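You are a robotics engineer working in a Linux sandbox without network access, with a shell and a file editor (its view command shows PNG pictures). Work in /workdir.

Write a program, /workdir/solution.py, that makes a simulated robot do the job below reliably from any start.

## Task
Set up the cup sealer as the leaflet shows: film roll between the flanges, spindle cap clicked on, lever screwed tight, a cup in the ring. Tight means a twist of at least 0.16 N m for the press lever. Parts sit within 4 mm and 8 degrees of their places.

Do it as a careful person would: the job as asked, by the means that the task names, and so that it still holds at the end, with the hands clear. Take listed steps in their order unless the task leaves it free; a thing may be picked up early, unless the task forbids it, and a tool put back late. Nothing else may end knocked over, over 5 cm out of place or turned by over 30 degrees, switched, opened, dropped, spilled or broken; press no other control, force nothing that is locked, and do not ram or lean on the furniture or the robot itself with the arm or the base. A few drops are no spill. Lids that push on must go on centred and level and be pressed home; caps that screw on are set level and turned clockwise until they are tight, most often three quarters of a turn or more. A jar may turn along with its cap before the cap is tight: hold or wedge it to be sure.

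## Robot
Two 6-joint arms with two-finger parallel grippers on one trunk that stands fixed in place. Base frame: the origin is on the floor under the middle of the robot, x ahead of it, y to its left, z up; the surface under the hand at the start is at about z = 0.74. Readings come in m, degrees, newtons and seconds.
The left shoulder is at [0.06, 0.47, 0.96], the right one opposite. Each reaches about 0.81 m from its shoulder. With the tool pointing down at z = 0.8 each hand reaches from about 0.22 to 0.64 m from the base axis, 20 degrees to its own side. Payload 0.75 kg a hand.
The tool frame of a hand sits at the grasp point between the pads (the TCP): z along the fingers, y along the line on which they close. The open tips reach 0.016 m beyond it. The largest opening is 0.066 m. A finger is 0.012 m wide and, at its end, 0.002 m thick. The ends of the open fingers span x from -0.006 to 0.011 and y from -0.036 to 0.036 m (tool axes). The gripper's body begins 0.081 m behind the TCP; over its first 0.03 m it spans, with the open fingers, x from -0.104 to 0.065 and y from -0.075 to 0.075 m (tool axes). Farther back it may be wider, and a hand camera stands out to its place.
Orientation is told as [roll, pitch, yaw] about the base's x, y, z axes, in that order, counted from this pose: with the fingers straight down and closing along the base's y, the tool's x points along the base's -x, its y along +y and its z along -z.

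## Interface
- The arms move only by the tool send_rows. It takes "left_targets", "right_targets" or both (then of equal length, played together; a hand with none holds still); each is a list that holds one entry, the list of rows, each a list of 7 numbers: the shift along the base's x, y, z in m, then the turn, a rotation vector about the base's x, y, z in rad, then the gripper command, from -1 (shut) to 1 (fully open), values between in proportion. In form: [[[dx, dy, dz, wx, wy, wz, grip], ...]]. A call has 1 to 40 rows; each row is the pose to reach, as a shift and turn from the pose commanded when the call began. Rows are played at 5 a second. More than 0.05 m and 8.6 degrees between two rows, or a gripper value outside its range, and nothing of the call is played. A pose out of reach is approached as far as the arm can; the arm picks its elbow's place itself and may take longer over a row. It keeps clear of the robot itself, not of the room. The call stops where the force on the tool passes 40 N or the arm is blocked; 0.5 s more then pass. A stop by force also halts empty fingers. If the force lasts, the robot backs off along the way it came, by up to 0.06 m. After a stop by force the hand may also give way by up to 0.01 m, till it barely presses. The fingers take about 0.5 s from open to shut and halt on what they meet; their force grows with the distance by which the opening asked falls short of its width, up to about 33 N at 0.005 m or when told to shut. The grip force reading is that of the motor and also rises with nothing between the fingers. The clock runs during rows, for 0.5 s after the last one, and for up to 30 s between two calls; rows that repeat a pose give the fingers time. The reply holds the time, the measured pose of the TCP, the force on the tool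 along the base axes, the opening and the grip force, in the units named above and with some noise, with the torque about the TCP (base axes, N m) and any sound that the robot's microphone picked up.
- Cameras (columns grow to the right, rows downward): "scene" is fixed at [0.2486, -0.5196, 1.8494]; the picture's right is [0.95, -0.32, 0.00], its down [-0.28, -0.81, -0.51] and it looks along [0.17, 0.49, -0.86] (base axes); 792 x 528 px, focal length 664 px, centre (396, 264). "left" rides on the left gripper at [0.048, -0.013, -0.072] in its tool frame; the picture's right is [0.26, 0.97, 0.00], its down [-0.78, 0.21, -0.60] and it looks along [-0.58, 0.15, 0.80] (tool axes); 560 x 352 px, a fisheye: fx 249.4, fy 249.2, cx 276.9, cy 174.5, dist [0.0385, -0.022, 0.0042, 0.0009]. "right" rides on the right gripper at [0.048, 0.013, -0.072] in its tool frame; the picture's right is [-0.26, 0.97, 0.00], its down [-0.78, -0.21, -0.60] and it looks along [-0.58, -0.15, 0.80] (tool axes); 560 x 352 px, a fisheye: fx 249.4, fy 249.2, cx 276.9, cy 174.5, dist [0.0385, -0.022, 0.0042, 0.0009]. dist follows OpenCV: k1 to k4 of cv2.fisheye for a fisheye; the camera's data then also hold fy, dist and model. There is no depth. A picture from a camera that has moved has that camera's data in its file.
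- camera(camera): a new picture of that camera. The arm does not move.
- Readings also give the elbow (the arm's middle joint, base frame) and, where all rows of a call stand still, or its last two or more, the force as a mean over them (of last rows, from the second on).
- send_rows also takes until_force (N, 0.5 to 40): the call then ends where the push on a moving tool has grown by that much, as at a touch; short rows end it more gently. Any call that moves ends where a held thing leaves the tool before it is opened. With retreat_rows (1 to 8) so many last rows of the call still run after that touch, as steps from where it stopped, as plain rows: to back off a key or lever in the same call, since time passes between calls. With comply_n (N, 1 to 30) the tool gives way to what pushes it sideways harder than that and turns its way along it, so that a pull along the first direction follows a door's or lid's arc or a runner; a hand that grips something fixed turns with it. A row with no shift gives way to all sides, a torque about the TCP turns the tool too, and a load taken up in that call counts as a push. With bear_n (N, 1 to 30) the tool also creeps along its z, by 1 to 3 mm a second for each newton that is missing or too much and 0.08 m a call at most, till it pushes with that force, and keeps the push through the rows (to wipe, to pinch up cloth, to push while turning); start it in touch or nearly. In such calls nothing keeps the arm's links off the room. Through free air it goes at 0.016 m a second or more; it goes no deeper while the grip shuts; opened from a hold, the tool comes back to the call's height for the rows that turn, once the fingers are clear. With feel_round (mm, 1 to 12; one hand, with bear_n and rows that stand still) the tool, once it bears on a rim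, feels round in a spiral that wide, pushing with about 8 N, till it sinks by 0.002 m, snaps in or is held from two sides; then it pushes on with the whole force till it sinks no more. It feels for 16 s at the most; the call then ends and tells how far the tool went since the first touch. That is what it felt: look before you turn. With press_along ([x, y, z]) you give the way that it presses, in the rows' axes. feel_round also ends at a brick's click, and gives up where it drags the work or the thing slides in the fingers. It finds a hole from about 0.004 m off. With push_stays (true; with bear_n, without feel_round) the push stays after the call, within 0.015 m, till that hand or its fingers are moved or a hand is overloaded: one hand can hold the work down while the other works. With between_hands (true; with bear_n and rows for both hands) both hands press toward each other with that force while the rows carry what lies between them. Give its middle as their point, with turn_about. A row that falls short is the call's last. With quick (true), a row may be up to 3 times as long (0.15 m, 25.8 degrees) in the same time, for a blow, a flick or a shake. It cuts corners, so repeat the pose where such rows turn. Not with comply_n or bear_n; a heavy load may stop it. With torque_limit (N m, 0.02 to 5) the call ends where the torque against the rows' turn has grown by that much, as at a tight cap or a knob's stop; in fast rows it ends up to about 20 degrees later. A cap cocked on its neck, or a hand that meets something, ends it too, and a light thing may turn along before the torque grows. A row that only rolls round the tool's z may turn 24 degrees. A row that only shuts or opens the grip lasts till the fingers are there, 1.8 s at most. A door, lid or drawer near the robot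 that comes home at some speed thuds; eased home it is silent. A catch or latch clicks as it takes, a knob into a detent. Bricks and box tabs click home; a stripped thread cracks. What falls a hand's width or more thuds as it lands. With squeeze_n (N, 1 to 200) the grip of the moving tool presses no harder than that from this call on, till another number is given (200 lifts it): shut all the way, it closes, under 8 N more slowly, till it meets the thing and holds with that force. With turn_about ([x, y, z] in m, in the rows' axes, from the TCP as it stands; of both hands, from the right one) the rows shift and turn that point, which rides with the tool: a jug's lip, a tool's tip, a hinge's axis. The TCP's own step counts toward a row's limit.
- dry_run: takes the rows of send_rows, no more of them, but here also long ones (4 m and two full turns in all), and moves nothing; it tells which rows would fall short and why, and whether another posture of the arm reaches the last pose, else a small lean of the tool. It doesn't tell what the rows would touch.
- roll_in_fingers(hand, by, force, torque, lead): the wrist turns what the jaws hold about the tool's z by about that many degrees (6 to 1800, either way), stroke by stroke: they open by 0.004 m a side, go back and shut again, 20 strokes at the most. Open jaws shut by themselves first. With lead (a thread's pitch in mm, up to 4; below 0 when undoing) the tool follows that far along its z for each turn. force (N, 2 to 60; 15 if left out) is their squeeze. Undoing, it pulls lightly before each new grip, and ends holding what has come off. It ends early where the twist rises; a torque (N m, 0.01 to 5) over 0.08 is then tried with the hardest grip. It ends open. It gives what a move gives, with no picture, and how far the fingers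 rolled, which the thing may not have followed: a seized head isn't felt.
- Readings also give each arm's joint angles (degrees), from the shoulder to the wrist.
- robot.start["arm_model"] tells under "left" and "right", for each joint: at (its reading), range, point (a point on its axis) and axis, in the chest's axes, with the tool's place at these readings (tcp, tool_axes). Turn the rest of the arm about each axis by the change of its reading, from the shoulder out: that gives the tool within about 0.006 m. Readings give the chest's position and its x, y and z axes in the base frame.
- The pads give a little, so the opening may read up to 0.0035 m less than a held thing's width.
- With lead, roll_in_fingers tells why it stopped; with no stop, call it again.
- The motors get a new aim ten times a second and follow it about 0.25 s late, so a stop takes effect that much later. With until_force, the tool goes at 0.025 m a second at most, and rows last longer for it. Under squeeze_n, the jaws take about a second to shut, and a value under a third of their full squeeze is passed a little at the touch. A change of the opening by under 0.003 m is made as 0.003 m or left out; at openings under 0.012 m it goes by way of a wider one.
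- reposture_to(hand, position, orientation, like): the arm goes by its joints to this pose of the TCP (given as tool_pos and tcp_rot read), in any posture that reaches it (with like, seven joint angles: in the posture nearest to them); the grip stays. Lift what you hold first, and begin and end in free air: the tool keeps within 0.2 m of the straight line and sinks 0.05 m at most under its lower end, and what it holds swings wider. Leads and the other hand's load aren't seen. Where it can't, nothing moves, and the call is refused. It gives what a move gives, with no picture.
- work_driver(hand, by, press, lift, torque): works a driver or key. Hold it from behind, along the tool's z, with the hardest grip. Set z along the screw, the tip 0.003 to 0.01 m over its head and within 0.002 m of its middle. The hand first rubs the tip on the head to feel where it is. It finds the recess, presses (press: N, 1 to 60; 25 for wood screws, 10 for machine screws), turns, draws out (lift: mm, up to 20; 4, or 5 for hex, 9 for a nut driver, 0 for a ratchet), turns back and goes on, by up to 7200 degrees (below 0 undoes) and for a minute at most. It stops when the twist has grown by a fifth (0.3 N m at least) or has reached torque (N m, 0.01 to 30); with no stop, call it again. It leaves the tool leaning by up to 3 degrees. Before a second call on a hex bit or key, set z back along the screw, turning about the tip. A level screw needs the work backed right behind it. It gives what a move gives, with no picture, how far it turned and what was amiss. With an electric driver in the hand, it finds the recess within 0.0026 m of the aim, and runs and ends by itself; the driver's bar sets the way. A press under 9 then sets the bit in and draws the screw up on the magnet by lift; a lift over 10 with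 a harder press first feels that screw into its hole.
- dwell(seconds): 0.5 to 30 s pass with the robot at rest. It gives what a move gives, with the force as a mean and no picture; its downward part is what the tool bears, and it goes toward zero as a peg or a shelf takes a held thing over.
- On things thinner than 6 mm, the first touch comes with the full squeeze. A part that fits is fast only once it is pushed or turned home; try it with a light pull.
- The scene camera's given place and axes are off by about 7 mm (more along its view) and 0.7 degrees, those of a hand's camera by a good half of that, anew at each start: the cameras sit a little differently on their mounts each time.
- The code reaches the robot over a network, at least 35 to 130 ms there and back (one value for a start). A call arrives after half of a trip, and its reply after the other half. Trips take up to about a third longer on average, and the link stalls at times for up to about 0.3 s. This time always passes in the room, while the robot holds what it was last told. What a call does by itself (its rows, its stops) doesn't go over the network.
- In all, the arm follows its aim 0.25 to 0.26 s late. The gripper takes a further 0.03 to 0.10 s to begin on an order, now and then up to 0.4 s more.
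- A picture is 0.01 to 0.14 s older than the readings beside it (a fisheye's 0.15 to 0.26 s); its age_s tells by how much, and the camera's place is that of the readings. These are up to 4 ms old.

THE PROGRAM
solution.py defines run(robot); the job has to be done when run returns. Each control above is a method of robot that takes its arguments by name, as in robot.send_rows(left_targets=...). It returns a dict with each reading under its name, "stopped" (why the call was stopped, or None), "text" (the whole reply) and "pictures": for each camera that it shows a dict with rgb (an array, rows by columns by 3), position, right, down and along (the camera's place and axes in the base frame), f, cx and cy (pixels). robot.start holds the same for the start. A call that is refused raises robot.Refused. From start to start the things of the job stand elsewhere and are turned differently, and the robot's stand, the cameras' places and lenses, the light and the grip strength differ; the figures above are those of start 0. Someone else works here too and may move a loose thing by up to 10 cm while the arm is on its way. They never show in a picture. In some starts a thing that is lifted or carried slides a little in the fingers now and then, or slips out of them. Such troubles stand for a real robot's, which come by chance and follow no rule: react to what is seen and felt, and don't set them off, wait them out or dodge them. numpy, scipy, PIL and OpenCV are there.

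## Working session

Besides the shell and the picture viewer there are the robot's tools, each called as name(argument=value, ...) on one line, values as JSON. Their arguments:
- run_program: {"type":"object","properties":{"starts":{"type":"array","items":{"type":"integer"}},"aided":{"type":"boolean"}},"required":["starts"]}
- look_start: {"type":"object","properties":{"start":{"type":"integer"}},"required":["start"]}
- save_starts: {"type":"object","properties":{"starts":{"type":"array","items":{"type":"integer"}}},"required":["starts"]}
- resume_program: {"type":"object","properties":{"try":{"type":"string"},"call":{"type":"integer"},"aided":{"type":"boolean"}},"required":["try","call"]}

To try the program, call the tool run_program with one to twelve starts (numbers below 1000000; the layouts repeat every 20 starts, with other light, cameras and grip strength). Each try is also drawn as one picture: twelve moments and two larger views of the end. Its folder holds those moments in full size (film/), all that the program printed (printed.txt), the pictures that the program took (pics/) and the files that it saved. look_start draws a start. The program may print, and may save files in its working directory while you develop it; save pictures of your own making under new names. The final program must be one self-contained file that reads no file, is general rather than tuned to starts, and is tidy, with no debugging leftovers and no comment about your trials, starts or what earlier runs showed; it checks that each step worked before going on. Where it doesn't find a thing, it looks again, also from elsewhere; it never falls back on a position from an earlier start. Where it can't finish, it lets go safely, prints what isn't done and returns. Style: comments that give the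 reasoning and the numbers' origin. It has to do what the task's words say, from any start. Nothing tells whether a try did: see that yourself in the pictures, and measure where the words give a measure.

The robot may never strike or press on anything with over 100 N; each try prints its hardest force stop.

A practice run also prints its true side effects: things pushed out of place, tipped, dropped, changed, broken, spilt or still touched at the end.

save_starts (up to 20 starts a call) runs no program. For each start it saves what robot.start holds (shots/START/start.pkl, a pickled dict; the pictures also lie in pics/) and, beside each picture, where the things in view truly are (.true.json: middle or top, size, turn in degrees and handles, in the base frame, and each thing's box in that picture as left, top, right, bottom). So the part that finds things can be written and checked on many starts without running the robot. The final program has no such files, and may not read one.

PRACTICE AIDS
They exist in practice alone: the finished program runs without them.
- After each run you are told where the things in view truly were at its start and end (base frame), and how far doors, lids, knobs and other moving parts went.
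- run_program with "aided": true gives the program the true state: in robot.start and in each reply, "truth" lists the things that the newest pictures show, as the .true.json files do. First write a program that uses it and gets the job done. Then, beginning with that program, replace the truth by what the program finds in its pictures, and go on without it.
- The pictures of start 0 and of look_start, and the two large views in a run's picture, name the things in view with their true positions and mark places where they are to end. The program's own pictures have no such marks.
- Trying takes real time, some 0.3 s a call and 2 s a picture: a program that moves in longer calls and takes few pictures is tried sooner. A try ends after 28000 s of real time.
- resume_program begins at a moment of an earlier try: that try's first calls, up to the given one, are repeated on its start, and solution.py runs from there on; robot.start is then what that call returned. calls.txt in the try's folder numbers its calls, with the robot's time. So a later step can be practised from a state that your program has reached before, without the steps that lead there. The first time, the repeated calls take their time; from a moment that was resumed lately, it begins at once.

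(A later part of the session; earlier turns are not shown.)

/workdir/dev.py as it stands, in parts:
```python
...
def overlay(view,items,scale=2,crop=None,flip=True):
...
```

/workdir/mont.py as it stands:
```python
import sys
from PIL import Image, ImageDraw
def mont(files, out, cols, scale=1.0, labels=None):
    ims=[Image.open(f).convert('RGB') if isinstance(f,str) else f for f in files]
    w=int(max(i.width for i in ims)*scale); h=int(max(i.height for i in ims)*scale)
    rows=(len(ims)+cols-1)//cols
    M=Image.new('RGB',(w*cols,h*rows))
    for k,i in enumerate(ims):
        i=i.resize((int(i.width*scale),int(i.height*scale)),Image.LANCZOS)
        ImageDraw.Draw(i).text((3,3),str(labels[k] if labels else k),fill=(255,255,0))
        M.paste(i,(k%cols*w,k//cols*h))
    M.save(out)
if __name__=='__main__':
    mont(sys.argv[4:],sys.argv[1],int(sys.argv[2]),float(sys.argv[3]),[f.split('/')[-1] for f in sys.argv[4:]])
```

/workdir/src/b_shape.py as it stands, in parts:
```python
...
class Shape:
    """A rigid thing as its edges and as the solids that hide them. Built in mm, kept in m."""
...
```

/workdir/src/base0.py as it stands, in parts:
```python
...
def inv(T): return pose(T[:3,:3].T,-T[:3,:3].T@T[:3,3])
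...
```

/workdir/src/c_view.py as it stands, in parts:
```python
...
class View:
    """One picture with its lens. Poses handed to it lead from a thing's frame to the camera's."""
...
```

View /workdir/tmp/a.png

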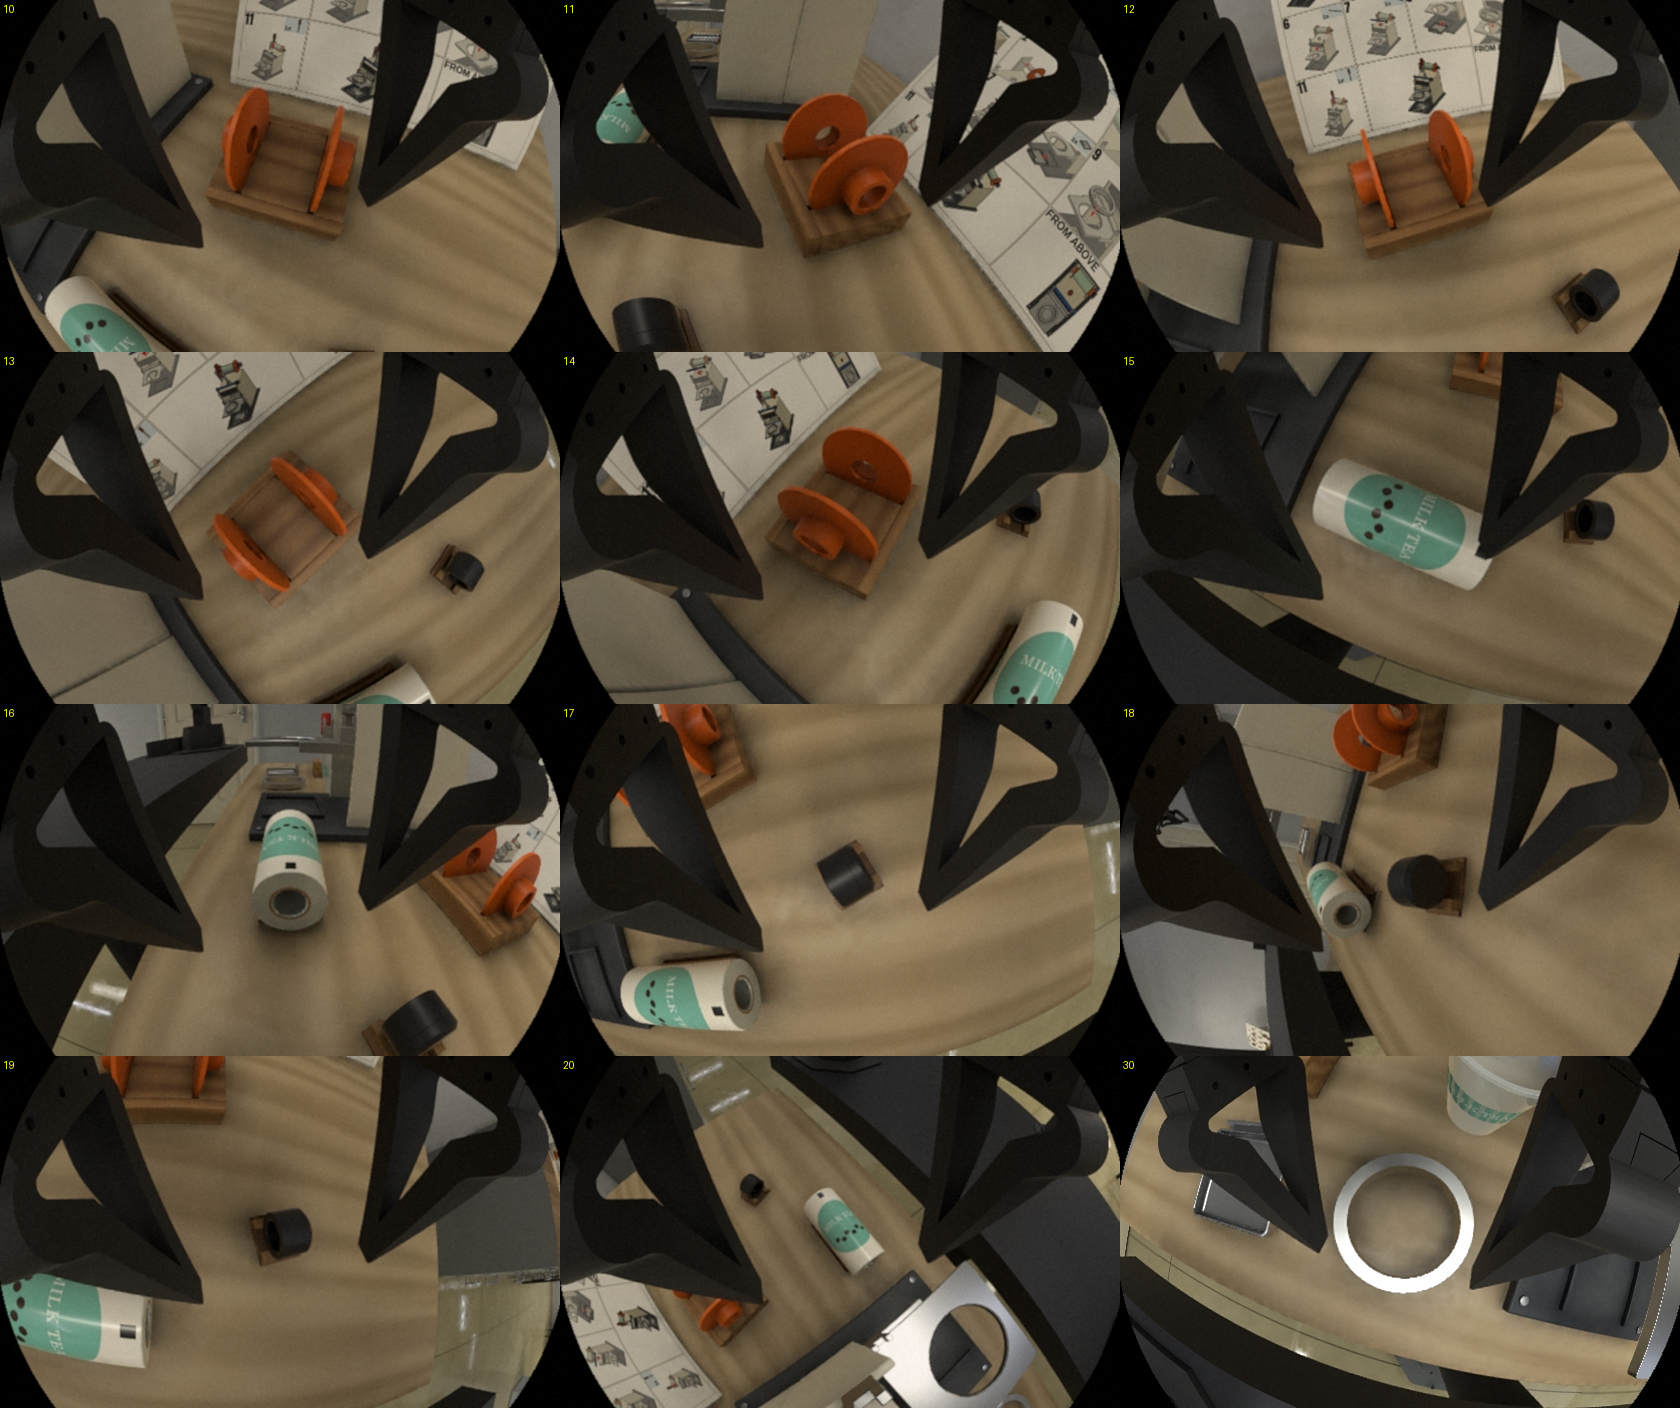

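View /workdir/tmp/b.png

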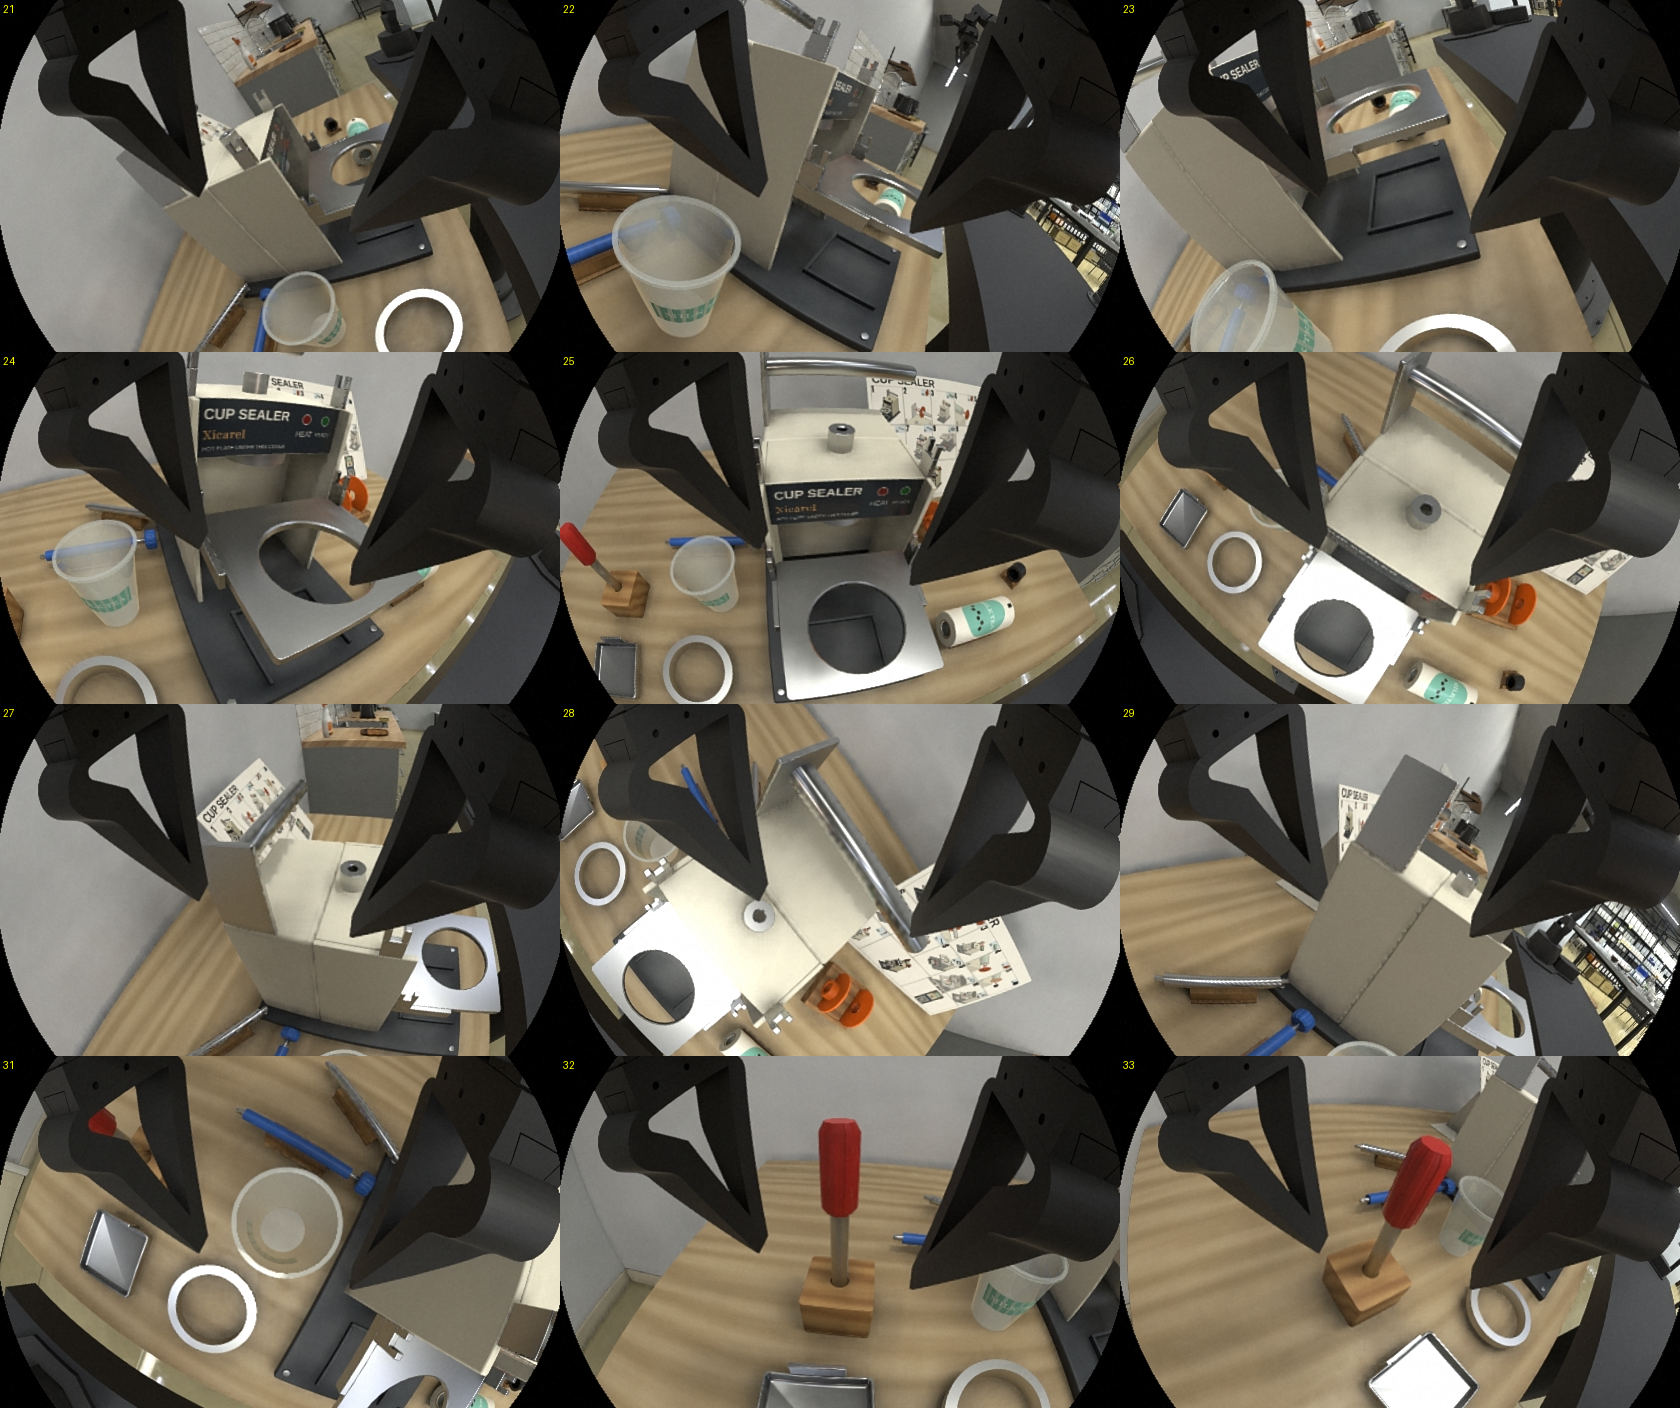

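View /workdir/tmp/m1.png

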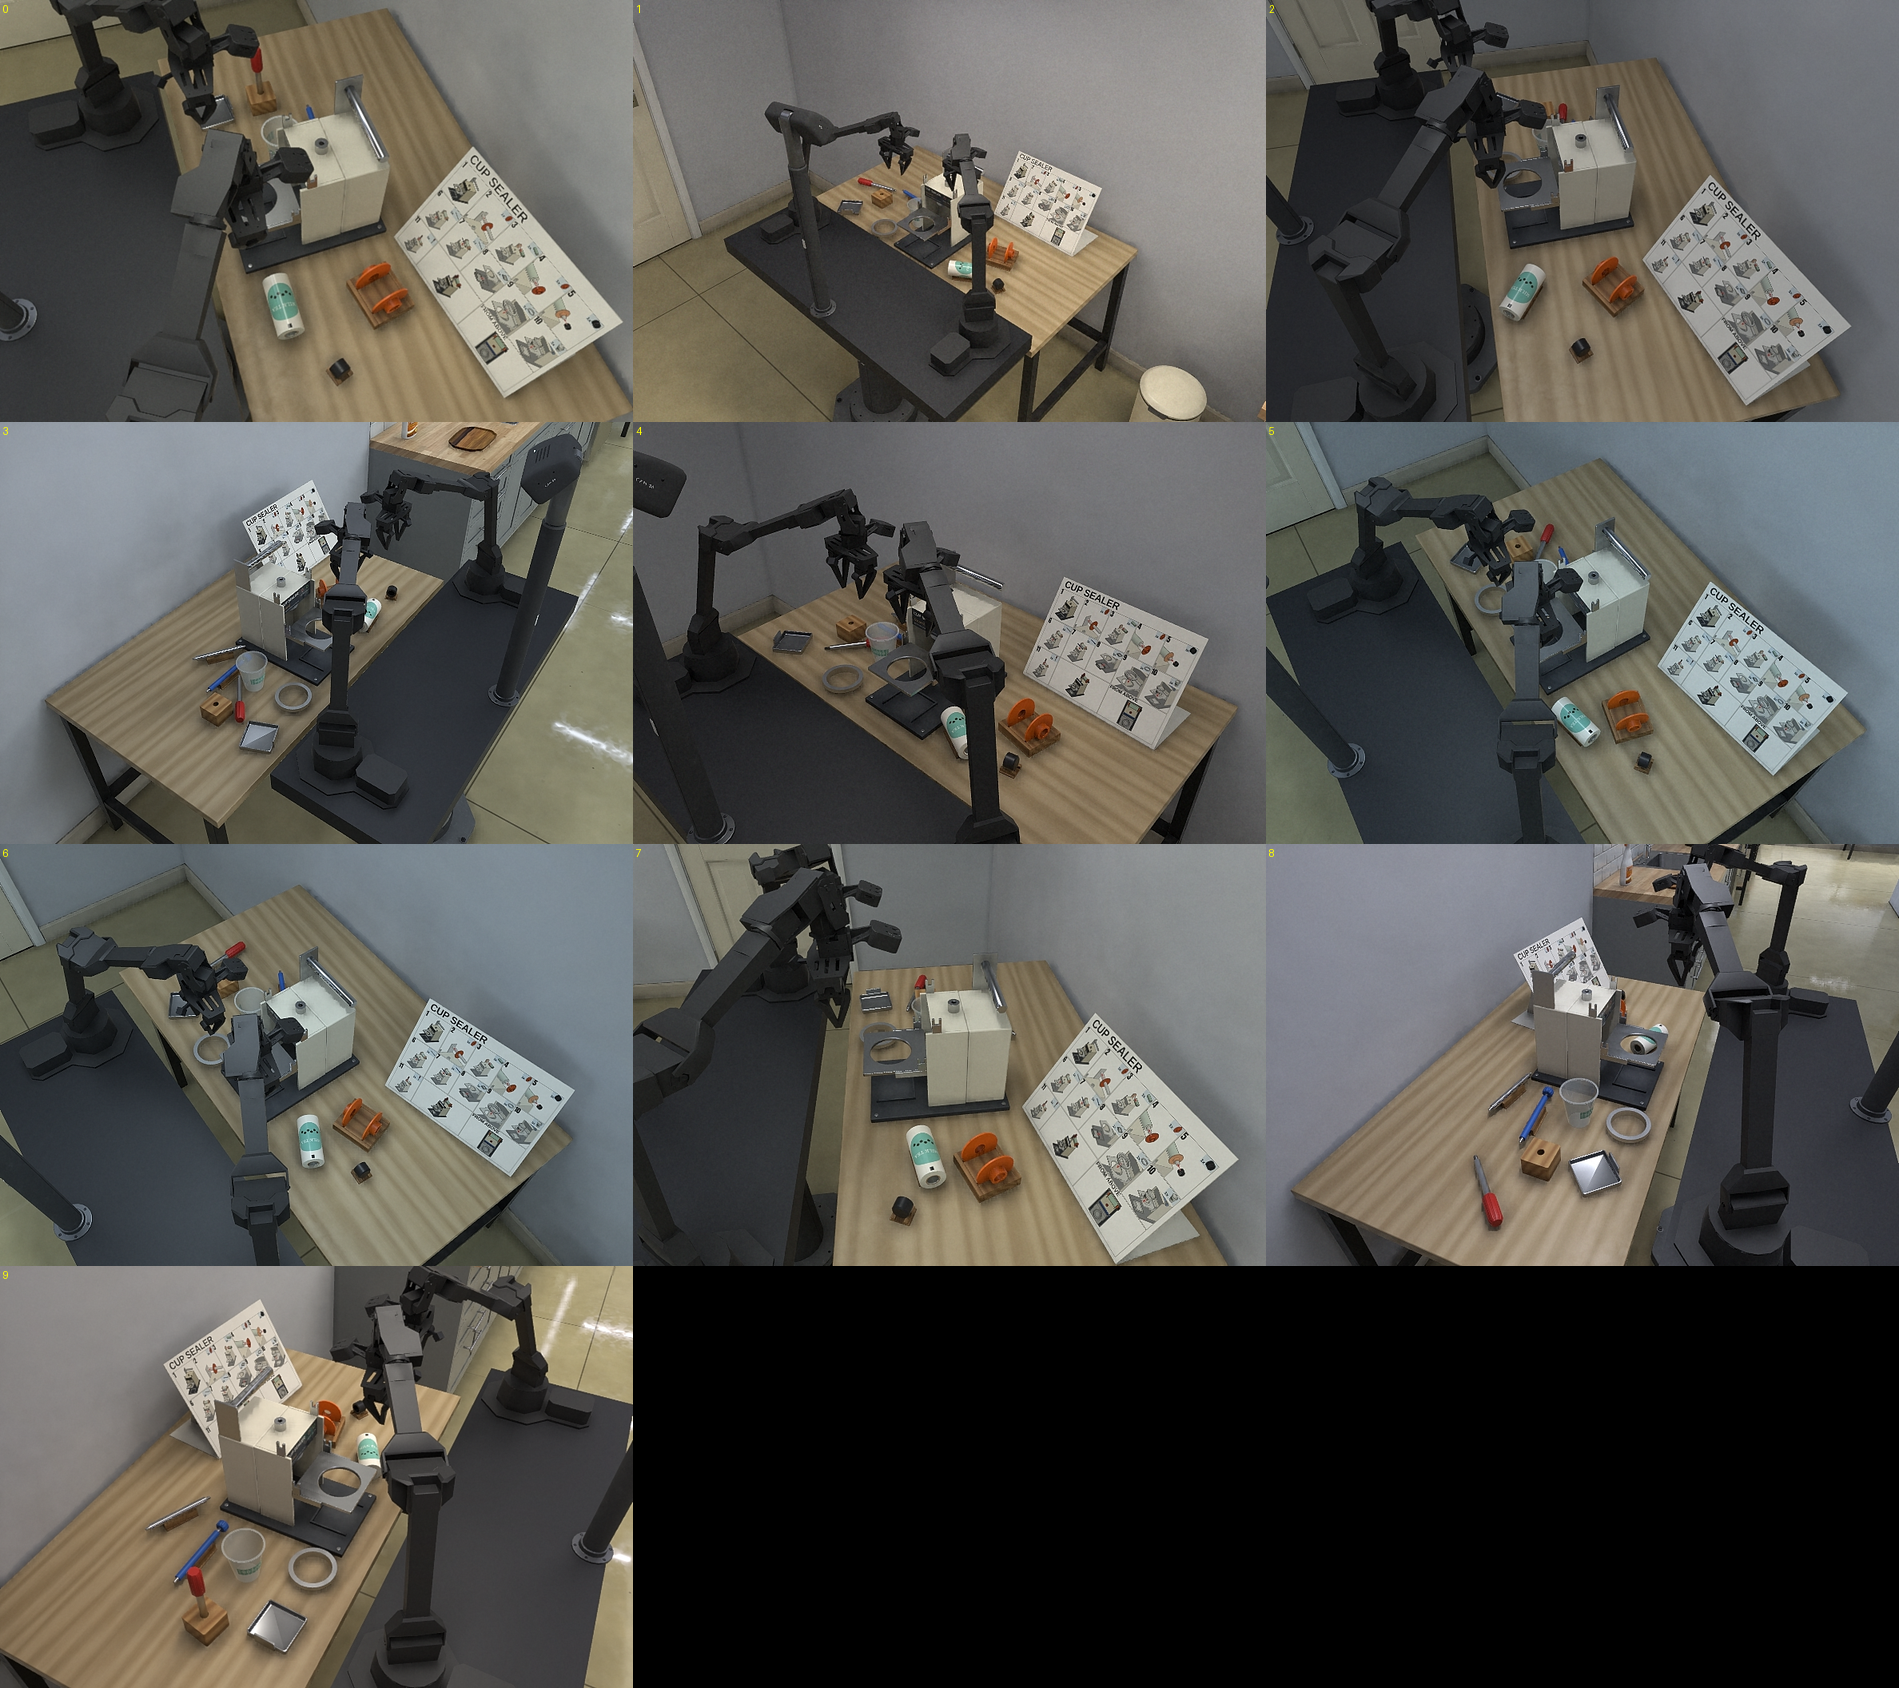

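```bash
cd /workdir && cat > t.py <<'E'
from dev import *
sc=pickle.load(open('tmp/scene.pkl','rb'))
T={}
for s in range(20):
    th={}
    for f in glob.glob(f'shots/{s}/pics/*.true.json'):
        for t in json.load(open(f))['things']:
            key=(t['name'],tuple(t['centre']))
            th[key]=t
    T[s]=list(th.values())
    print(s,'sealer',np.round(sc[s][0],3))
    for t in sorted(th.values(),key=lambda t:t['name']):
        if 'rest' in t['name'] or 'rack' in t['name'] or 'block' in t['name']: continue
        print('    %-14s'%t['name'],t['centre'],t['yaw'],t['tilt'],end='')
    print()
print({(t['name'],tuple(t['size'])) for s in T for t in T[s]})
pickle.dump(T,open('tmp/truth.pkl','wb'))
E
python3 t.py | sed 's/  */ /g' | cut -c1-620
```

```text
0 sealer [ 0.432 0.106 -0.002]
 blue winder [0.543, 0.315, 0.766] 86.0 90 cup ring [0.308, 0.321, 0.75] -87.0 0 drip pan [0.302, 0.485, 0.756] 94.0 0 film roll [0.317, -0.122, 0.776] 180.0 90 orange flange [0.523, -0.117, 0.788] 100.0 92 orange flange [0.538, -0.198, 0.788] 100.0 92 plastic cup [0.44, 0.289, 0.792] -103.0 0 press lever [0.436, 0.479, 0.844] -91.0 0 spindle cap [0.388, -0.287, 0.768] -72.0 89 steel roller [0.639, 0.268, 0.766] 47.0 90
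1 sealer [0.462 0.095 0.017]
 blue winder [0.543, 0.309, 0.766] 86.0 90 cup ring [0.308, 0.267, 0.75] -91.0 0 drip pan [0.309, 0.501, 0.756] -53.0 0 film roll [0.322, -0.186, 0.776] -149.0 90 orange flange [0.48, -0.182, 0.788] 108.0 92 orange flange [0.505, -0.261, 0.788] 108.0 92 plastic cup [0.444, 0.193, 0.792] -102.0 0 press lever [0.51, 0.543, 0.753] -70.0 87 spindle cap [0.352, -0.325, 0.768] -112.0 89 steel roller [0.652, 0.228, 0.766] 91.0 90
2 sealer [0.486 0.001 0. ]
 blue winder [0.575, 0.229, 0.767] 1.0 94 cup ring [0.333, 0.187, 0.75] -101.0 0 drip pan [0.358, 0.479, 0.756] -41.0 0 film roll [0.325, -0.262, 0.776] 142.0 90 orange flange [0.53, -0.248, 0.788] 118.0 92 orange flange [0.569, -0.321, 0.788] 118.0 92 plastic cup [0.48, 0.22, 0.792] -90.0 0 press lever [0.54, 0.325, 0.753] 163.0 87 spindle cap [0.434, -0.428, 0.768] -72.0 89 steel roller [0.633, 0.25, 0.766] 74.0 90
3 sealer [ 0.473 0.083 -0.008]
 blue winder [0.565, 0.346, 0.766] 90.0 90 cup ring [0.339, 0.298, 0.75] -99.0 0 drip pan [0.324, 0.476, 0.756] -67.0 0 film roll [0.351, -0.153, 0.776] -169.0 90 orange flange [0.555, -0.161, 0.788] 56.0 92 orange flange [0.509, -0.229, 0.788] 56.0 92 plastic cup [0.48, 0.32, 0.792] -90.0 0 press lever [0.476, 0.394, 0.753] -47.0 87 spindle cap [0.356, -0.337, 0.768] -70.0 89 steel roller [0.657, 0.29, 0.766] 34.0 90
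4 sealer [0.472 0.051 0.007]
 blue winder [0.565, 0.296, 0.766] 90.0 90 cup ring [0.324, 0.269, 0.75] -57.0 0 drip pan [0.334, 0.532, 0.756] -147.0 0 film roll [0.371, -0.134, 0.776] 153.0 90 orange flange [0.517, -0.204, 0.788] 78.0 92 orange flange [0.5, -0.285, 0.788] 78.0 92 plastic cup [0.474, 0.261, 0.792] -80.0 0 press lever [0.459, 0.368, 0.753] 140.0 87 spindle cap [0.385, -0.283, 0.768] -79.0 89 steel roller [0.636, 0.313, 0.766] 116.0 90
5 sealer [ 0.5 0.039 -0.012]
 blue winder [0.588, 0.279, 0.766] 77.0 90 cup ring [0.336, 0.308, 0.75] -113.0 0 drip pan [0.352, 0.501, 0.756] 119.0 0 film roll [0.327, -0.18, 0.776] -169.0 90 orange flange [0.466, -0.194, 0.788] 75.0 92 orange flange [0.445, -0.274, 0.788] 75.0 92 plastic cup [0.48, 0.257, 0.792] -86.0 0 press lever [0.562, 0.411, 0.753] -33.0 87 spindle cap [0.42, -0.362, 0.768] -56.0 89 steel roller [0.68, 0.215, 0.766] 130.0 90
6 sealer [0.488 0.094 0.005]
 blue winder [0.618, 0.327, 0.766] 63.0 90 cup ring [0.331, 0.285, 0.75] -76.0 0 drip pan [0.348, 0.488, 0.756] 57.0 0 film roll [0.383, -0.14, 0.776] 152.0 90 orange flange [0.52, -0.135, 0.788] 106.0 92 orange flange [0.542, -0.215, 0.788] 106.0 92 plastic cup [0.493, 0.313, 0.792] -91.0 0 press lever [0.536, 0.584, 0.753] -174.0 87 spindle cap [0.445, -0.284, 0.768] -95.0 89 steel roller [0.724, 0.3, 0.766] 62.0 90
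7 sealer [0.482 0.047 0.011]
 blue winder [0.578, 0.26, 0.766] 172.0 90 cup ring [0.332, 0.28, 0.75] -111.0 0 drip pan [0.323, 0.47, 0.756] -173.0 0 film roll [0.433, -0.2, 0.776] -170.0 90 orange flange [0.551, -0.196, 0.788] 110.0 92 orange flange [0.579, -0.274, 0.788] 110.0 92 plastic cup [0.485, 0.29, 0.792] -86.0 0 press lever [0.459, 0.5, 0.753] -110.0 87 spindle cap [0.377, -0.316, 0.768] -116.0 89 steel roller [0.688, 0.29, 0.766] 115.0 90
8 sealer [ 0.48 0.005 -0.004]
 blue winder [0.568, 0.255, 0.766] 95.0 90 cup ring [0.337, 0.186, 0.75] -92.0 0 drip pan [0.365, 0.356, 0.756] -47.0 0 film roll [0.377, -0.178, 0.776] 155.0 90 orange flange [0.525, -0.235, 0.788] 105.0 92 orange flange [0.547, -0.314, 0.788] 105.0 92 plastic cup [0.466, 0.208, 0.792] -93.0 0 press lever [0.576, 0.487, 0.753] -44.0 87 spindle cap [0.56, -0.443, 0.768] -71.0 89 steel roller [0.674, 0.198, 0.766] 104.0 90
9 sealer [ 0.469 0.108 -0.002]
 blue winder [0.612, 0.36, 0.766] 88.0 90 cup ring [0.355, 0.276, 0.75] -90.0 0 drip pan [0.356, 0.446, 0.756] 177.0 0 film roll [0.382, -0.119, 0.776] -150.0 90 orange flange [0.548, -0.15, 0.788] 100.0 92 orange flange [0.563, -0.231, 0.788] 100.0 92 plastic cup [0.492, 0.347, 0.792] -116.0 0 press lever [0.495, 0.51, 0.844] -101.0 0 spindle cap [0.496, -0.319, 0.768] -116.0 89 steel roller [0.733, 0.282, 0.766] 60.0 90
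10 sealer [0.476 0.104 0.016]
 blue winder [0.592, 0.385, 0.766] 93.0 90 cup ring [0.335, 0.293, 0.75] -125.0 0 drip pan [0.318, 0.504, 0.756] -108.0 0 film roll [0.403, -0.2, 0.776] -149.0 90 orange flange [0.547, -0.148, 0.788] 118.0 92 orange flange [0.586, -0.221, 0.788] 118.0 92 plastic cup [0.479, 0.324, 0.792] -93.0 0 press lever [0.505, 0.546, 0.753] -175.0 87 spindle cap [0.355, -0.342, 0.768] -86.0 89 steel roller [0.671, 0.326, 0.766] 78.0 90
11 sealer [0.481 0.105 0. ]
 blue winder [0.624, 0.372, 0.766] 87.0 90 cup ring [0.329, 0.302, 0.75] -101.0 0 drip pan [0.349, 0.524, 0.756] -155.0 0 film roll [0.385, -0.075, 0.776] 178.0 90 orange flange [0.537, -0.124, 0.788] 63.0 92 orange flange [0.499, -0.198, 0.788] 63.0 92 plastic cup [0.495, 0.298, 0.792] -121.0 0 press lever [0.398, 0.528, 0.765] 146.0 96 spindle cap [0.328, -0.202, 0.768] -61.0 89 steel roller [0.72, 0.288, 0.766] 74.0 90
12 sealer [ 0.496 0.098 -0.004]
 blue winder [0.59, 0.336, 0.766] 85.0 90 cup ring [0.331, 0.348, 0.75] -161.0 0 drip pan [0.339, 0.517, 0.756] -103.0 0 film roll [0.355, -0.176, 0.776] 155.0 90 orange flange [0.52, -0.159, 0.788] 85.0 92 orange flange [0.512, -0.241, 0.788] 85.0 92 plastic cup [0.48, 0.325, 0.792] -90.0 0 press lever [0.504, 0.569, 0.753] -37.0 87 spindle cap [0.357, -0.311, 0.768] -61.0 89 steel roller [0.651, 0.313, 0.766] 99.0 90
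13 sealer [0.498 0.092 0.001]
 blue winder [0.602, 0.33, 0.766] 83.0 90 cup ring [0.333, 0.293, 0.75] -89.0 0 drip pan [0.357, 0.526, 0.756] 4.0 0 film roll [0.368, -0.099, 0.776] 170.0 90 orange flange [0.507, -0.137, 0.788] 85.0 92 orange flange [0.5, -0.22, 0.788] 85.0 92 plastic cup [0.476, 0.304, 0.792] -82.0 0 press lever [0.571, 0.596, 0.753] 145.0 87 spindle cap [0.566, -0.29, 0.768] -93.0 89 steel roller [0.68, 0.241, 0.766] 104.0 90
14 sealer [0.478 0.111 0.001]
 blue winder [0.578, 0.335, 0.766] 79.0 90 cup ring [0.326, 0.301, 0.75] 39.0 0 drip pan [0.423, 0.508, 0.756] -67.0 0 film roll [0.38, -0.151, 0.776] -177.0 90 orange flange [0.501, -0.072, 0.788] 88.0 92 orange flange [0.498, -0.154, 0.788] 88.0 92 plastic cup [0.48, 0.32, 0.792] -90.0 0 press lever [0.553, 0.51, 0.844] -88.0 0 spindle cap [0.355, -0.277, 0.768] -124.0 89 steel roller [0.72, 0.277, 0.766] 155.0 90
15 sealer [ 0.491 0.093 -0.003]
 blue winder [0.593, 0.33, 0.766] 94.0 90 cup ring [0.354, 0.282, 0.75] -86.0 0 drip pan [0.364, 0.457, 0.756] 79.0 0 film roll [0.327, -0.187, 0.776] 150.0 90 orange flange [0.471, -0.062, 0.788] 82.0 92 orange flange [0.46, -0.144, 0.788] 82.0 92 plastic cup [0.5, 0.328, 0.792] -87.0 0 press lever [0.49, 0.604, 0.753] -161.0 87 spindle cap [0.515, -0.284, 0.768] -83.0 89 steel roller [0.697, 0.339, 0.766] 133.0 90
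16 sealer [0.473 0.109 0.009]
 blue winder [0.577, 0.318, 0.766] 96.0 90 cup ring [0.338, 0.29, 0.75] -70.0 0 drip pan [0.353, 0.561, 0.756] -164.0 0 film roll [0.31, -0.153, 0.776] -165.0 90 orange flange [0.495, -0.098, 0.788] 50.0 92 orange flange [0.442, -0.161, 0.788] 50.0 92 plastic cup [0.477, 0.339, 0.792] 176.0 0 press lever [0.579, 0.546, 0.753] 176.0 87 spindle cap [0.349, -0.334, 0.768] -106.0 89 steel roller [0.688, 0.307, 0.766] 135.0 90
17 sealer [ 0.484 0.092 -0.005]
 blue winder [0.59, 0.32, 0.766] 83.0 90 cup ring [0.331, 0.27, 0.75] -83.0 0 drip pan [0.325, 0.501, 0.756] -12.0 0 film roll [0.344, -0.104, 0.776] -162.0 90 orange flange [0.472, -0.062, 0.788] 113.0 92 orange flange [0.504, -0.138, 0.788] 113.0 92 plastic cup [0.472, 0.315, 0.792] -79.0 0 press lever [0.507, 0.549, 0.753] -52.0 87 spindle cap [0.47, -0.329, 0.768] -108.0 89 steel roller [0.666, 0.325, 0.766] 87.0 90
18 sealer [ 0.485 0.046 -0.012]
 blue winder [0.598, 0.33, 0.766] 90.0 90 cup ring [0.333, 0.222, 0.75] -95.0 0 drip pan [0.338, 0.459, 0.756] 7.0 0 film roll [0.42, -0.123, 0.776] -140.0 90 orange flange [0.565, -0.204, 0.788] 91.0 92 orange flange [0.566, -0.286, 0.788] 91.0 92 plastic cup [0.475, 0.228, 0.792] 163.0 0 press lever [0.584, 0.547, 0.753] 138.0 87 spindle cap [0.434, -0.238, 0.768] -56.0 89 steel roller [0.681, 0.271, 0.766] 62.0 90
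19 sealer [0.484 0.117 0.008]
 blue winder [0.573, 0.314, 0.766] 85.0 90 cup ring [0.331, 0.318, 0.75] -78.0 0 drip pan [0.332, 0.473, 0.756] 43.0 0 film roll [0.332, -0.152, 0.776] -151.0 90 orange flange [0.499, -0.147, 0.788] 125.0 92 orange flange [0.547, -0.214, 0.788] 125.0 92 plastic cup [0.471, 0.282, 0.792] -94.0 0 press lever [0.496, 0.42, 0.753] -60.0 87 spindle cap [0.411, -0.355, 0.768] -55.0 89 steel roller [0.648, 0.323, 0.766] 120.0 90
{('flange rest', (0.12, 0.104, 0.027)), ('plastic cup', (0.096, 0.096, 0.105)), ('orange flange', (0.088, 0.088, 0.02)), ('cup ring', (0.112, 0.112, 0.02)), ('press lever', (0.03, 0.03, 0.2)), ('roll rest', (0.1, 0.056, 0.012)), ('cap rest', (0.04, 0.044, 0.012)), ('spindle cap', (0.038, 0.038, 0.027)), ('blue winder', (0.03, 0.03, 0.2)), ('drip pan', (0.1, 0.099, 0.032)), ('film roll', (0.057, 0.057, 0.13)), ('steel roller', (0.016, 0.016, 0.182))}
```

```bash
cd /workdir && cat src/exp3.py; cat > t.py <<'E'
from dev import *
log,steps=pickle.load(open('runs/005_start0/log.pkl','rb'))
print(len(steps), type(steps[0]), len(steps[0]))
print(steps[0])
E
python3 t.py | cut -c1-1500; grep -n "comp\|grav" ba0.py | cut -c1-220; tail -5 runs/005_start0/calls.txt | cut -c1-200
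```

```text
def run(robot):
    R=Hand(robot,'right');L=Hand(robot,'left')
    log=[];steps=[]
    def shot(h,tag):
        rep=robot.camera(camera=h.side); log.append((tag,h.side,h.rep,rep))
    def goq(h,q1):
        q0=min(ik(h.side,h.cmd),key=lambda q:np.abs(q-h.q).max())
        Ts=[fk(h.side,q)[0] for q in np.linspace(q0,q1,int(np.abs(q1-q0).max()/.045)+2)[1:]]
        Ts+=[Ts[-1]]
        for i in range(0,len(Ts),40): h.rows(Ts[i:i+40])
    for h in (L,R):
        h.move(pose(rpy([0,-20,0]),[0.42,-0.4*SG[h.side],1.2]))
        h.move(pose(rpy([0,-60,-10*SG[h.side]]),[0.55,-0.5*SG[h.side],1.2]))
        for g in (1,.6,.2,-.2,-.6,-1,1):
            h.rows([h.cmd]*3,grip=g); shot(h,('finger',g))
    # left looks at the right hand
    for h in (L,R): h.move(pose(rpy([0,0,0]),[0.3,-0.3*SG[h.side],1.2]))
    L.move(look_pose('left',[0.3,0.2,1.25],[0.3,-0.1,1.22],[0,0,-1]))
    for yaw in (0,45,90,135,180):
        goq(R,ik('right',pose(rpy([0,0,yaw]),[0.28,-0.1,1.13]))[0])
        for g in (1,-1):
            R.rows([R.cmd]*3,grip=g); shot(L,('hand',yaw,g))
    R.grip=1
    goq(R,ik('right',pose(rpy([0,0,0]),[0.35,-0.25,1.1]))[0])
    L.move(pose(rpy([0,0,0]),[0.3,0.3,1.2]))
    h=R; q0=ik('right',h.cmd)[0]
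    for j in range(6):
        q=q0.copy()
        for d in [2,1,.5,.5,-.5,-.5,-.5,-.5,-1,-1,-1,1,1,1,-1]:
            q[j]+=math.radians(d); rep=h.rows([fk('right',q)[0]]); steps.append((j,q.copy(),h.T.copy(),h.F,h.M,rep['time']))
    for k in range(3):
        h.take(robot.dwell(seconds=2)); steps.append((9,q.copy(),h.T.copy(),h.F,h.M,0))
    pickle.dump((log,steps),open('log.pkl','wb'))
93 <class 'tuple'> 6
(0, array([ 0.6839,  0.0246,  1.4079, -0.    ,  1.7091,  0.649 ]), array([[-0.9993, -0.0332, -0.0157,  0.3452],
       [-0.0332,  0.9995, -0.0005, -0.2405],
       [ 0.0157,  0.    , -0.9999,  1.0959],
       [ 0.    ,  0.    ,  0.    ,  1.    ]]), array([3.4, 3. , 1. ]), array([ 0.05, -0.08,  0.03]), 90.8)
152 158.9 s send_rows
153 159.9 s send_rows
154 162.4 s dwell
155 165.0 s dwell
156 167.5 s dwell
```

```bash
cd /workdir && cat > t.py <<'E'
from modelfit import *
sc=pickle.load(open('tmp/scene.pkl','rb'))
views=[];Ms=[]
for s in range(20):
    d=pickle.load(open(f'shots/{s}/start.pkl','rb')); V=View(d['pictures']['scene']); V.pose=sc[s][1]; views.append(V); Ms.append(inv(V.pose))
def build(P): return Shape(10).box((P['x0'],P['x1']),(-P['y'],P['y']),(P['z0'],P['z1']))
P=dict(x0=-250,x1=180,y=610,z0=790,z1=833)
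ims=[overlay(views[s],[(build(P),Ms[s])],1.3) for s in (1,3,7,8)]
mont(ims,'tmp/a.png',2)
d=pickle.load(open(f'shots/0/start.pkl','rb')); print(d['text'][:100]); print(d['arm_model']['left'].keys() if isinstance(d['arm_model']['left'],dict) else d['arm_model']['left'])
E
python3 t.py
```

```text
time: 0.0
left_tool_pos: [0.2598, 0.1308, 1.1695]
left_tcp_rot: [0.5, 0.3, -0.1]
left_ft_force: [-0.
dict_keys(['at', 'range', 'point', 'axis', 'slides', 'tcp', 'tool_axes'])
```

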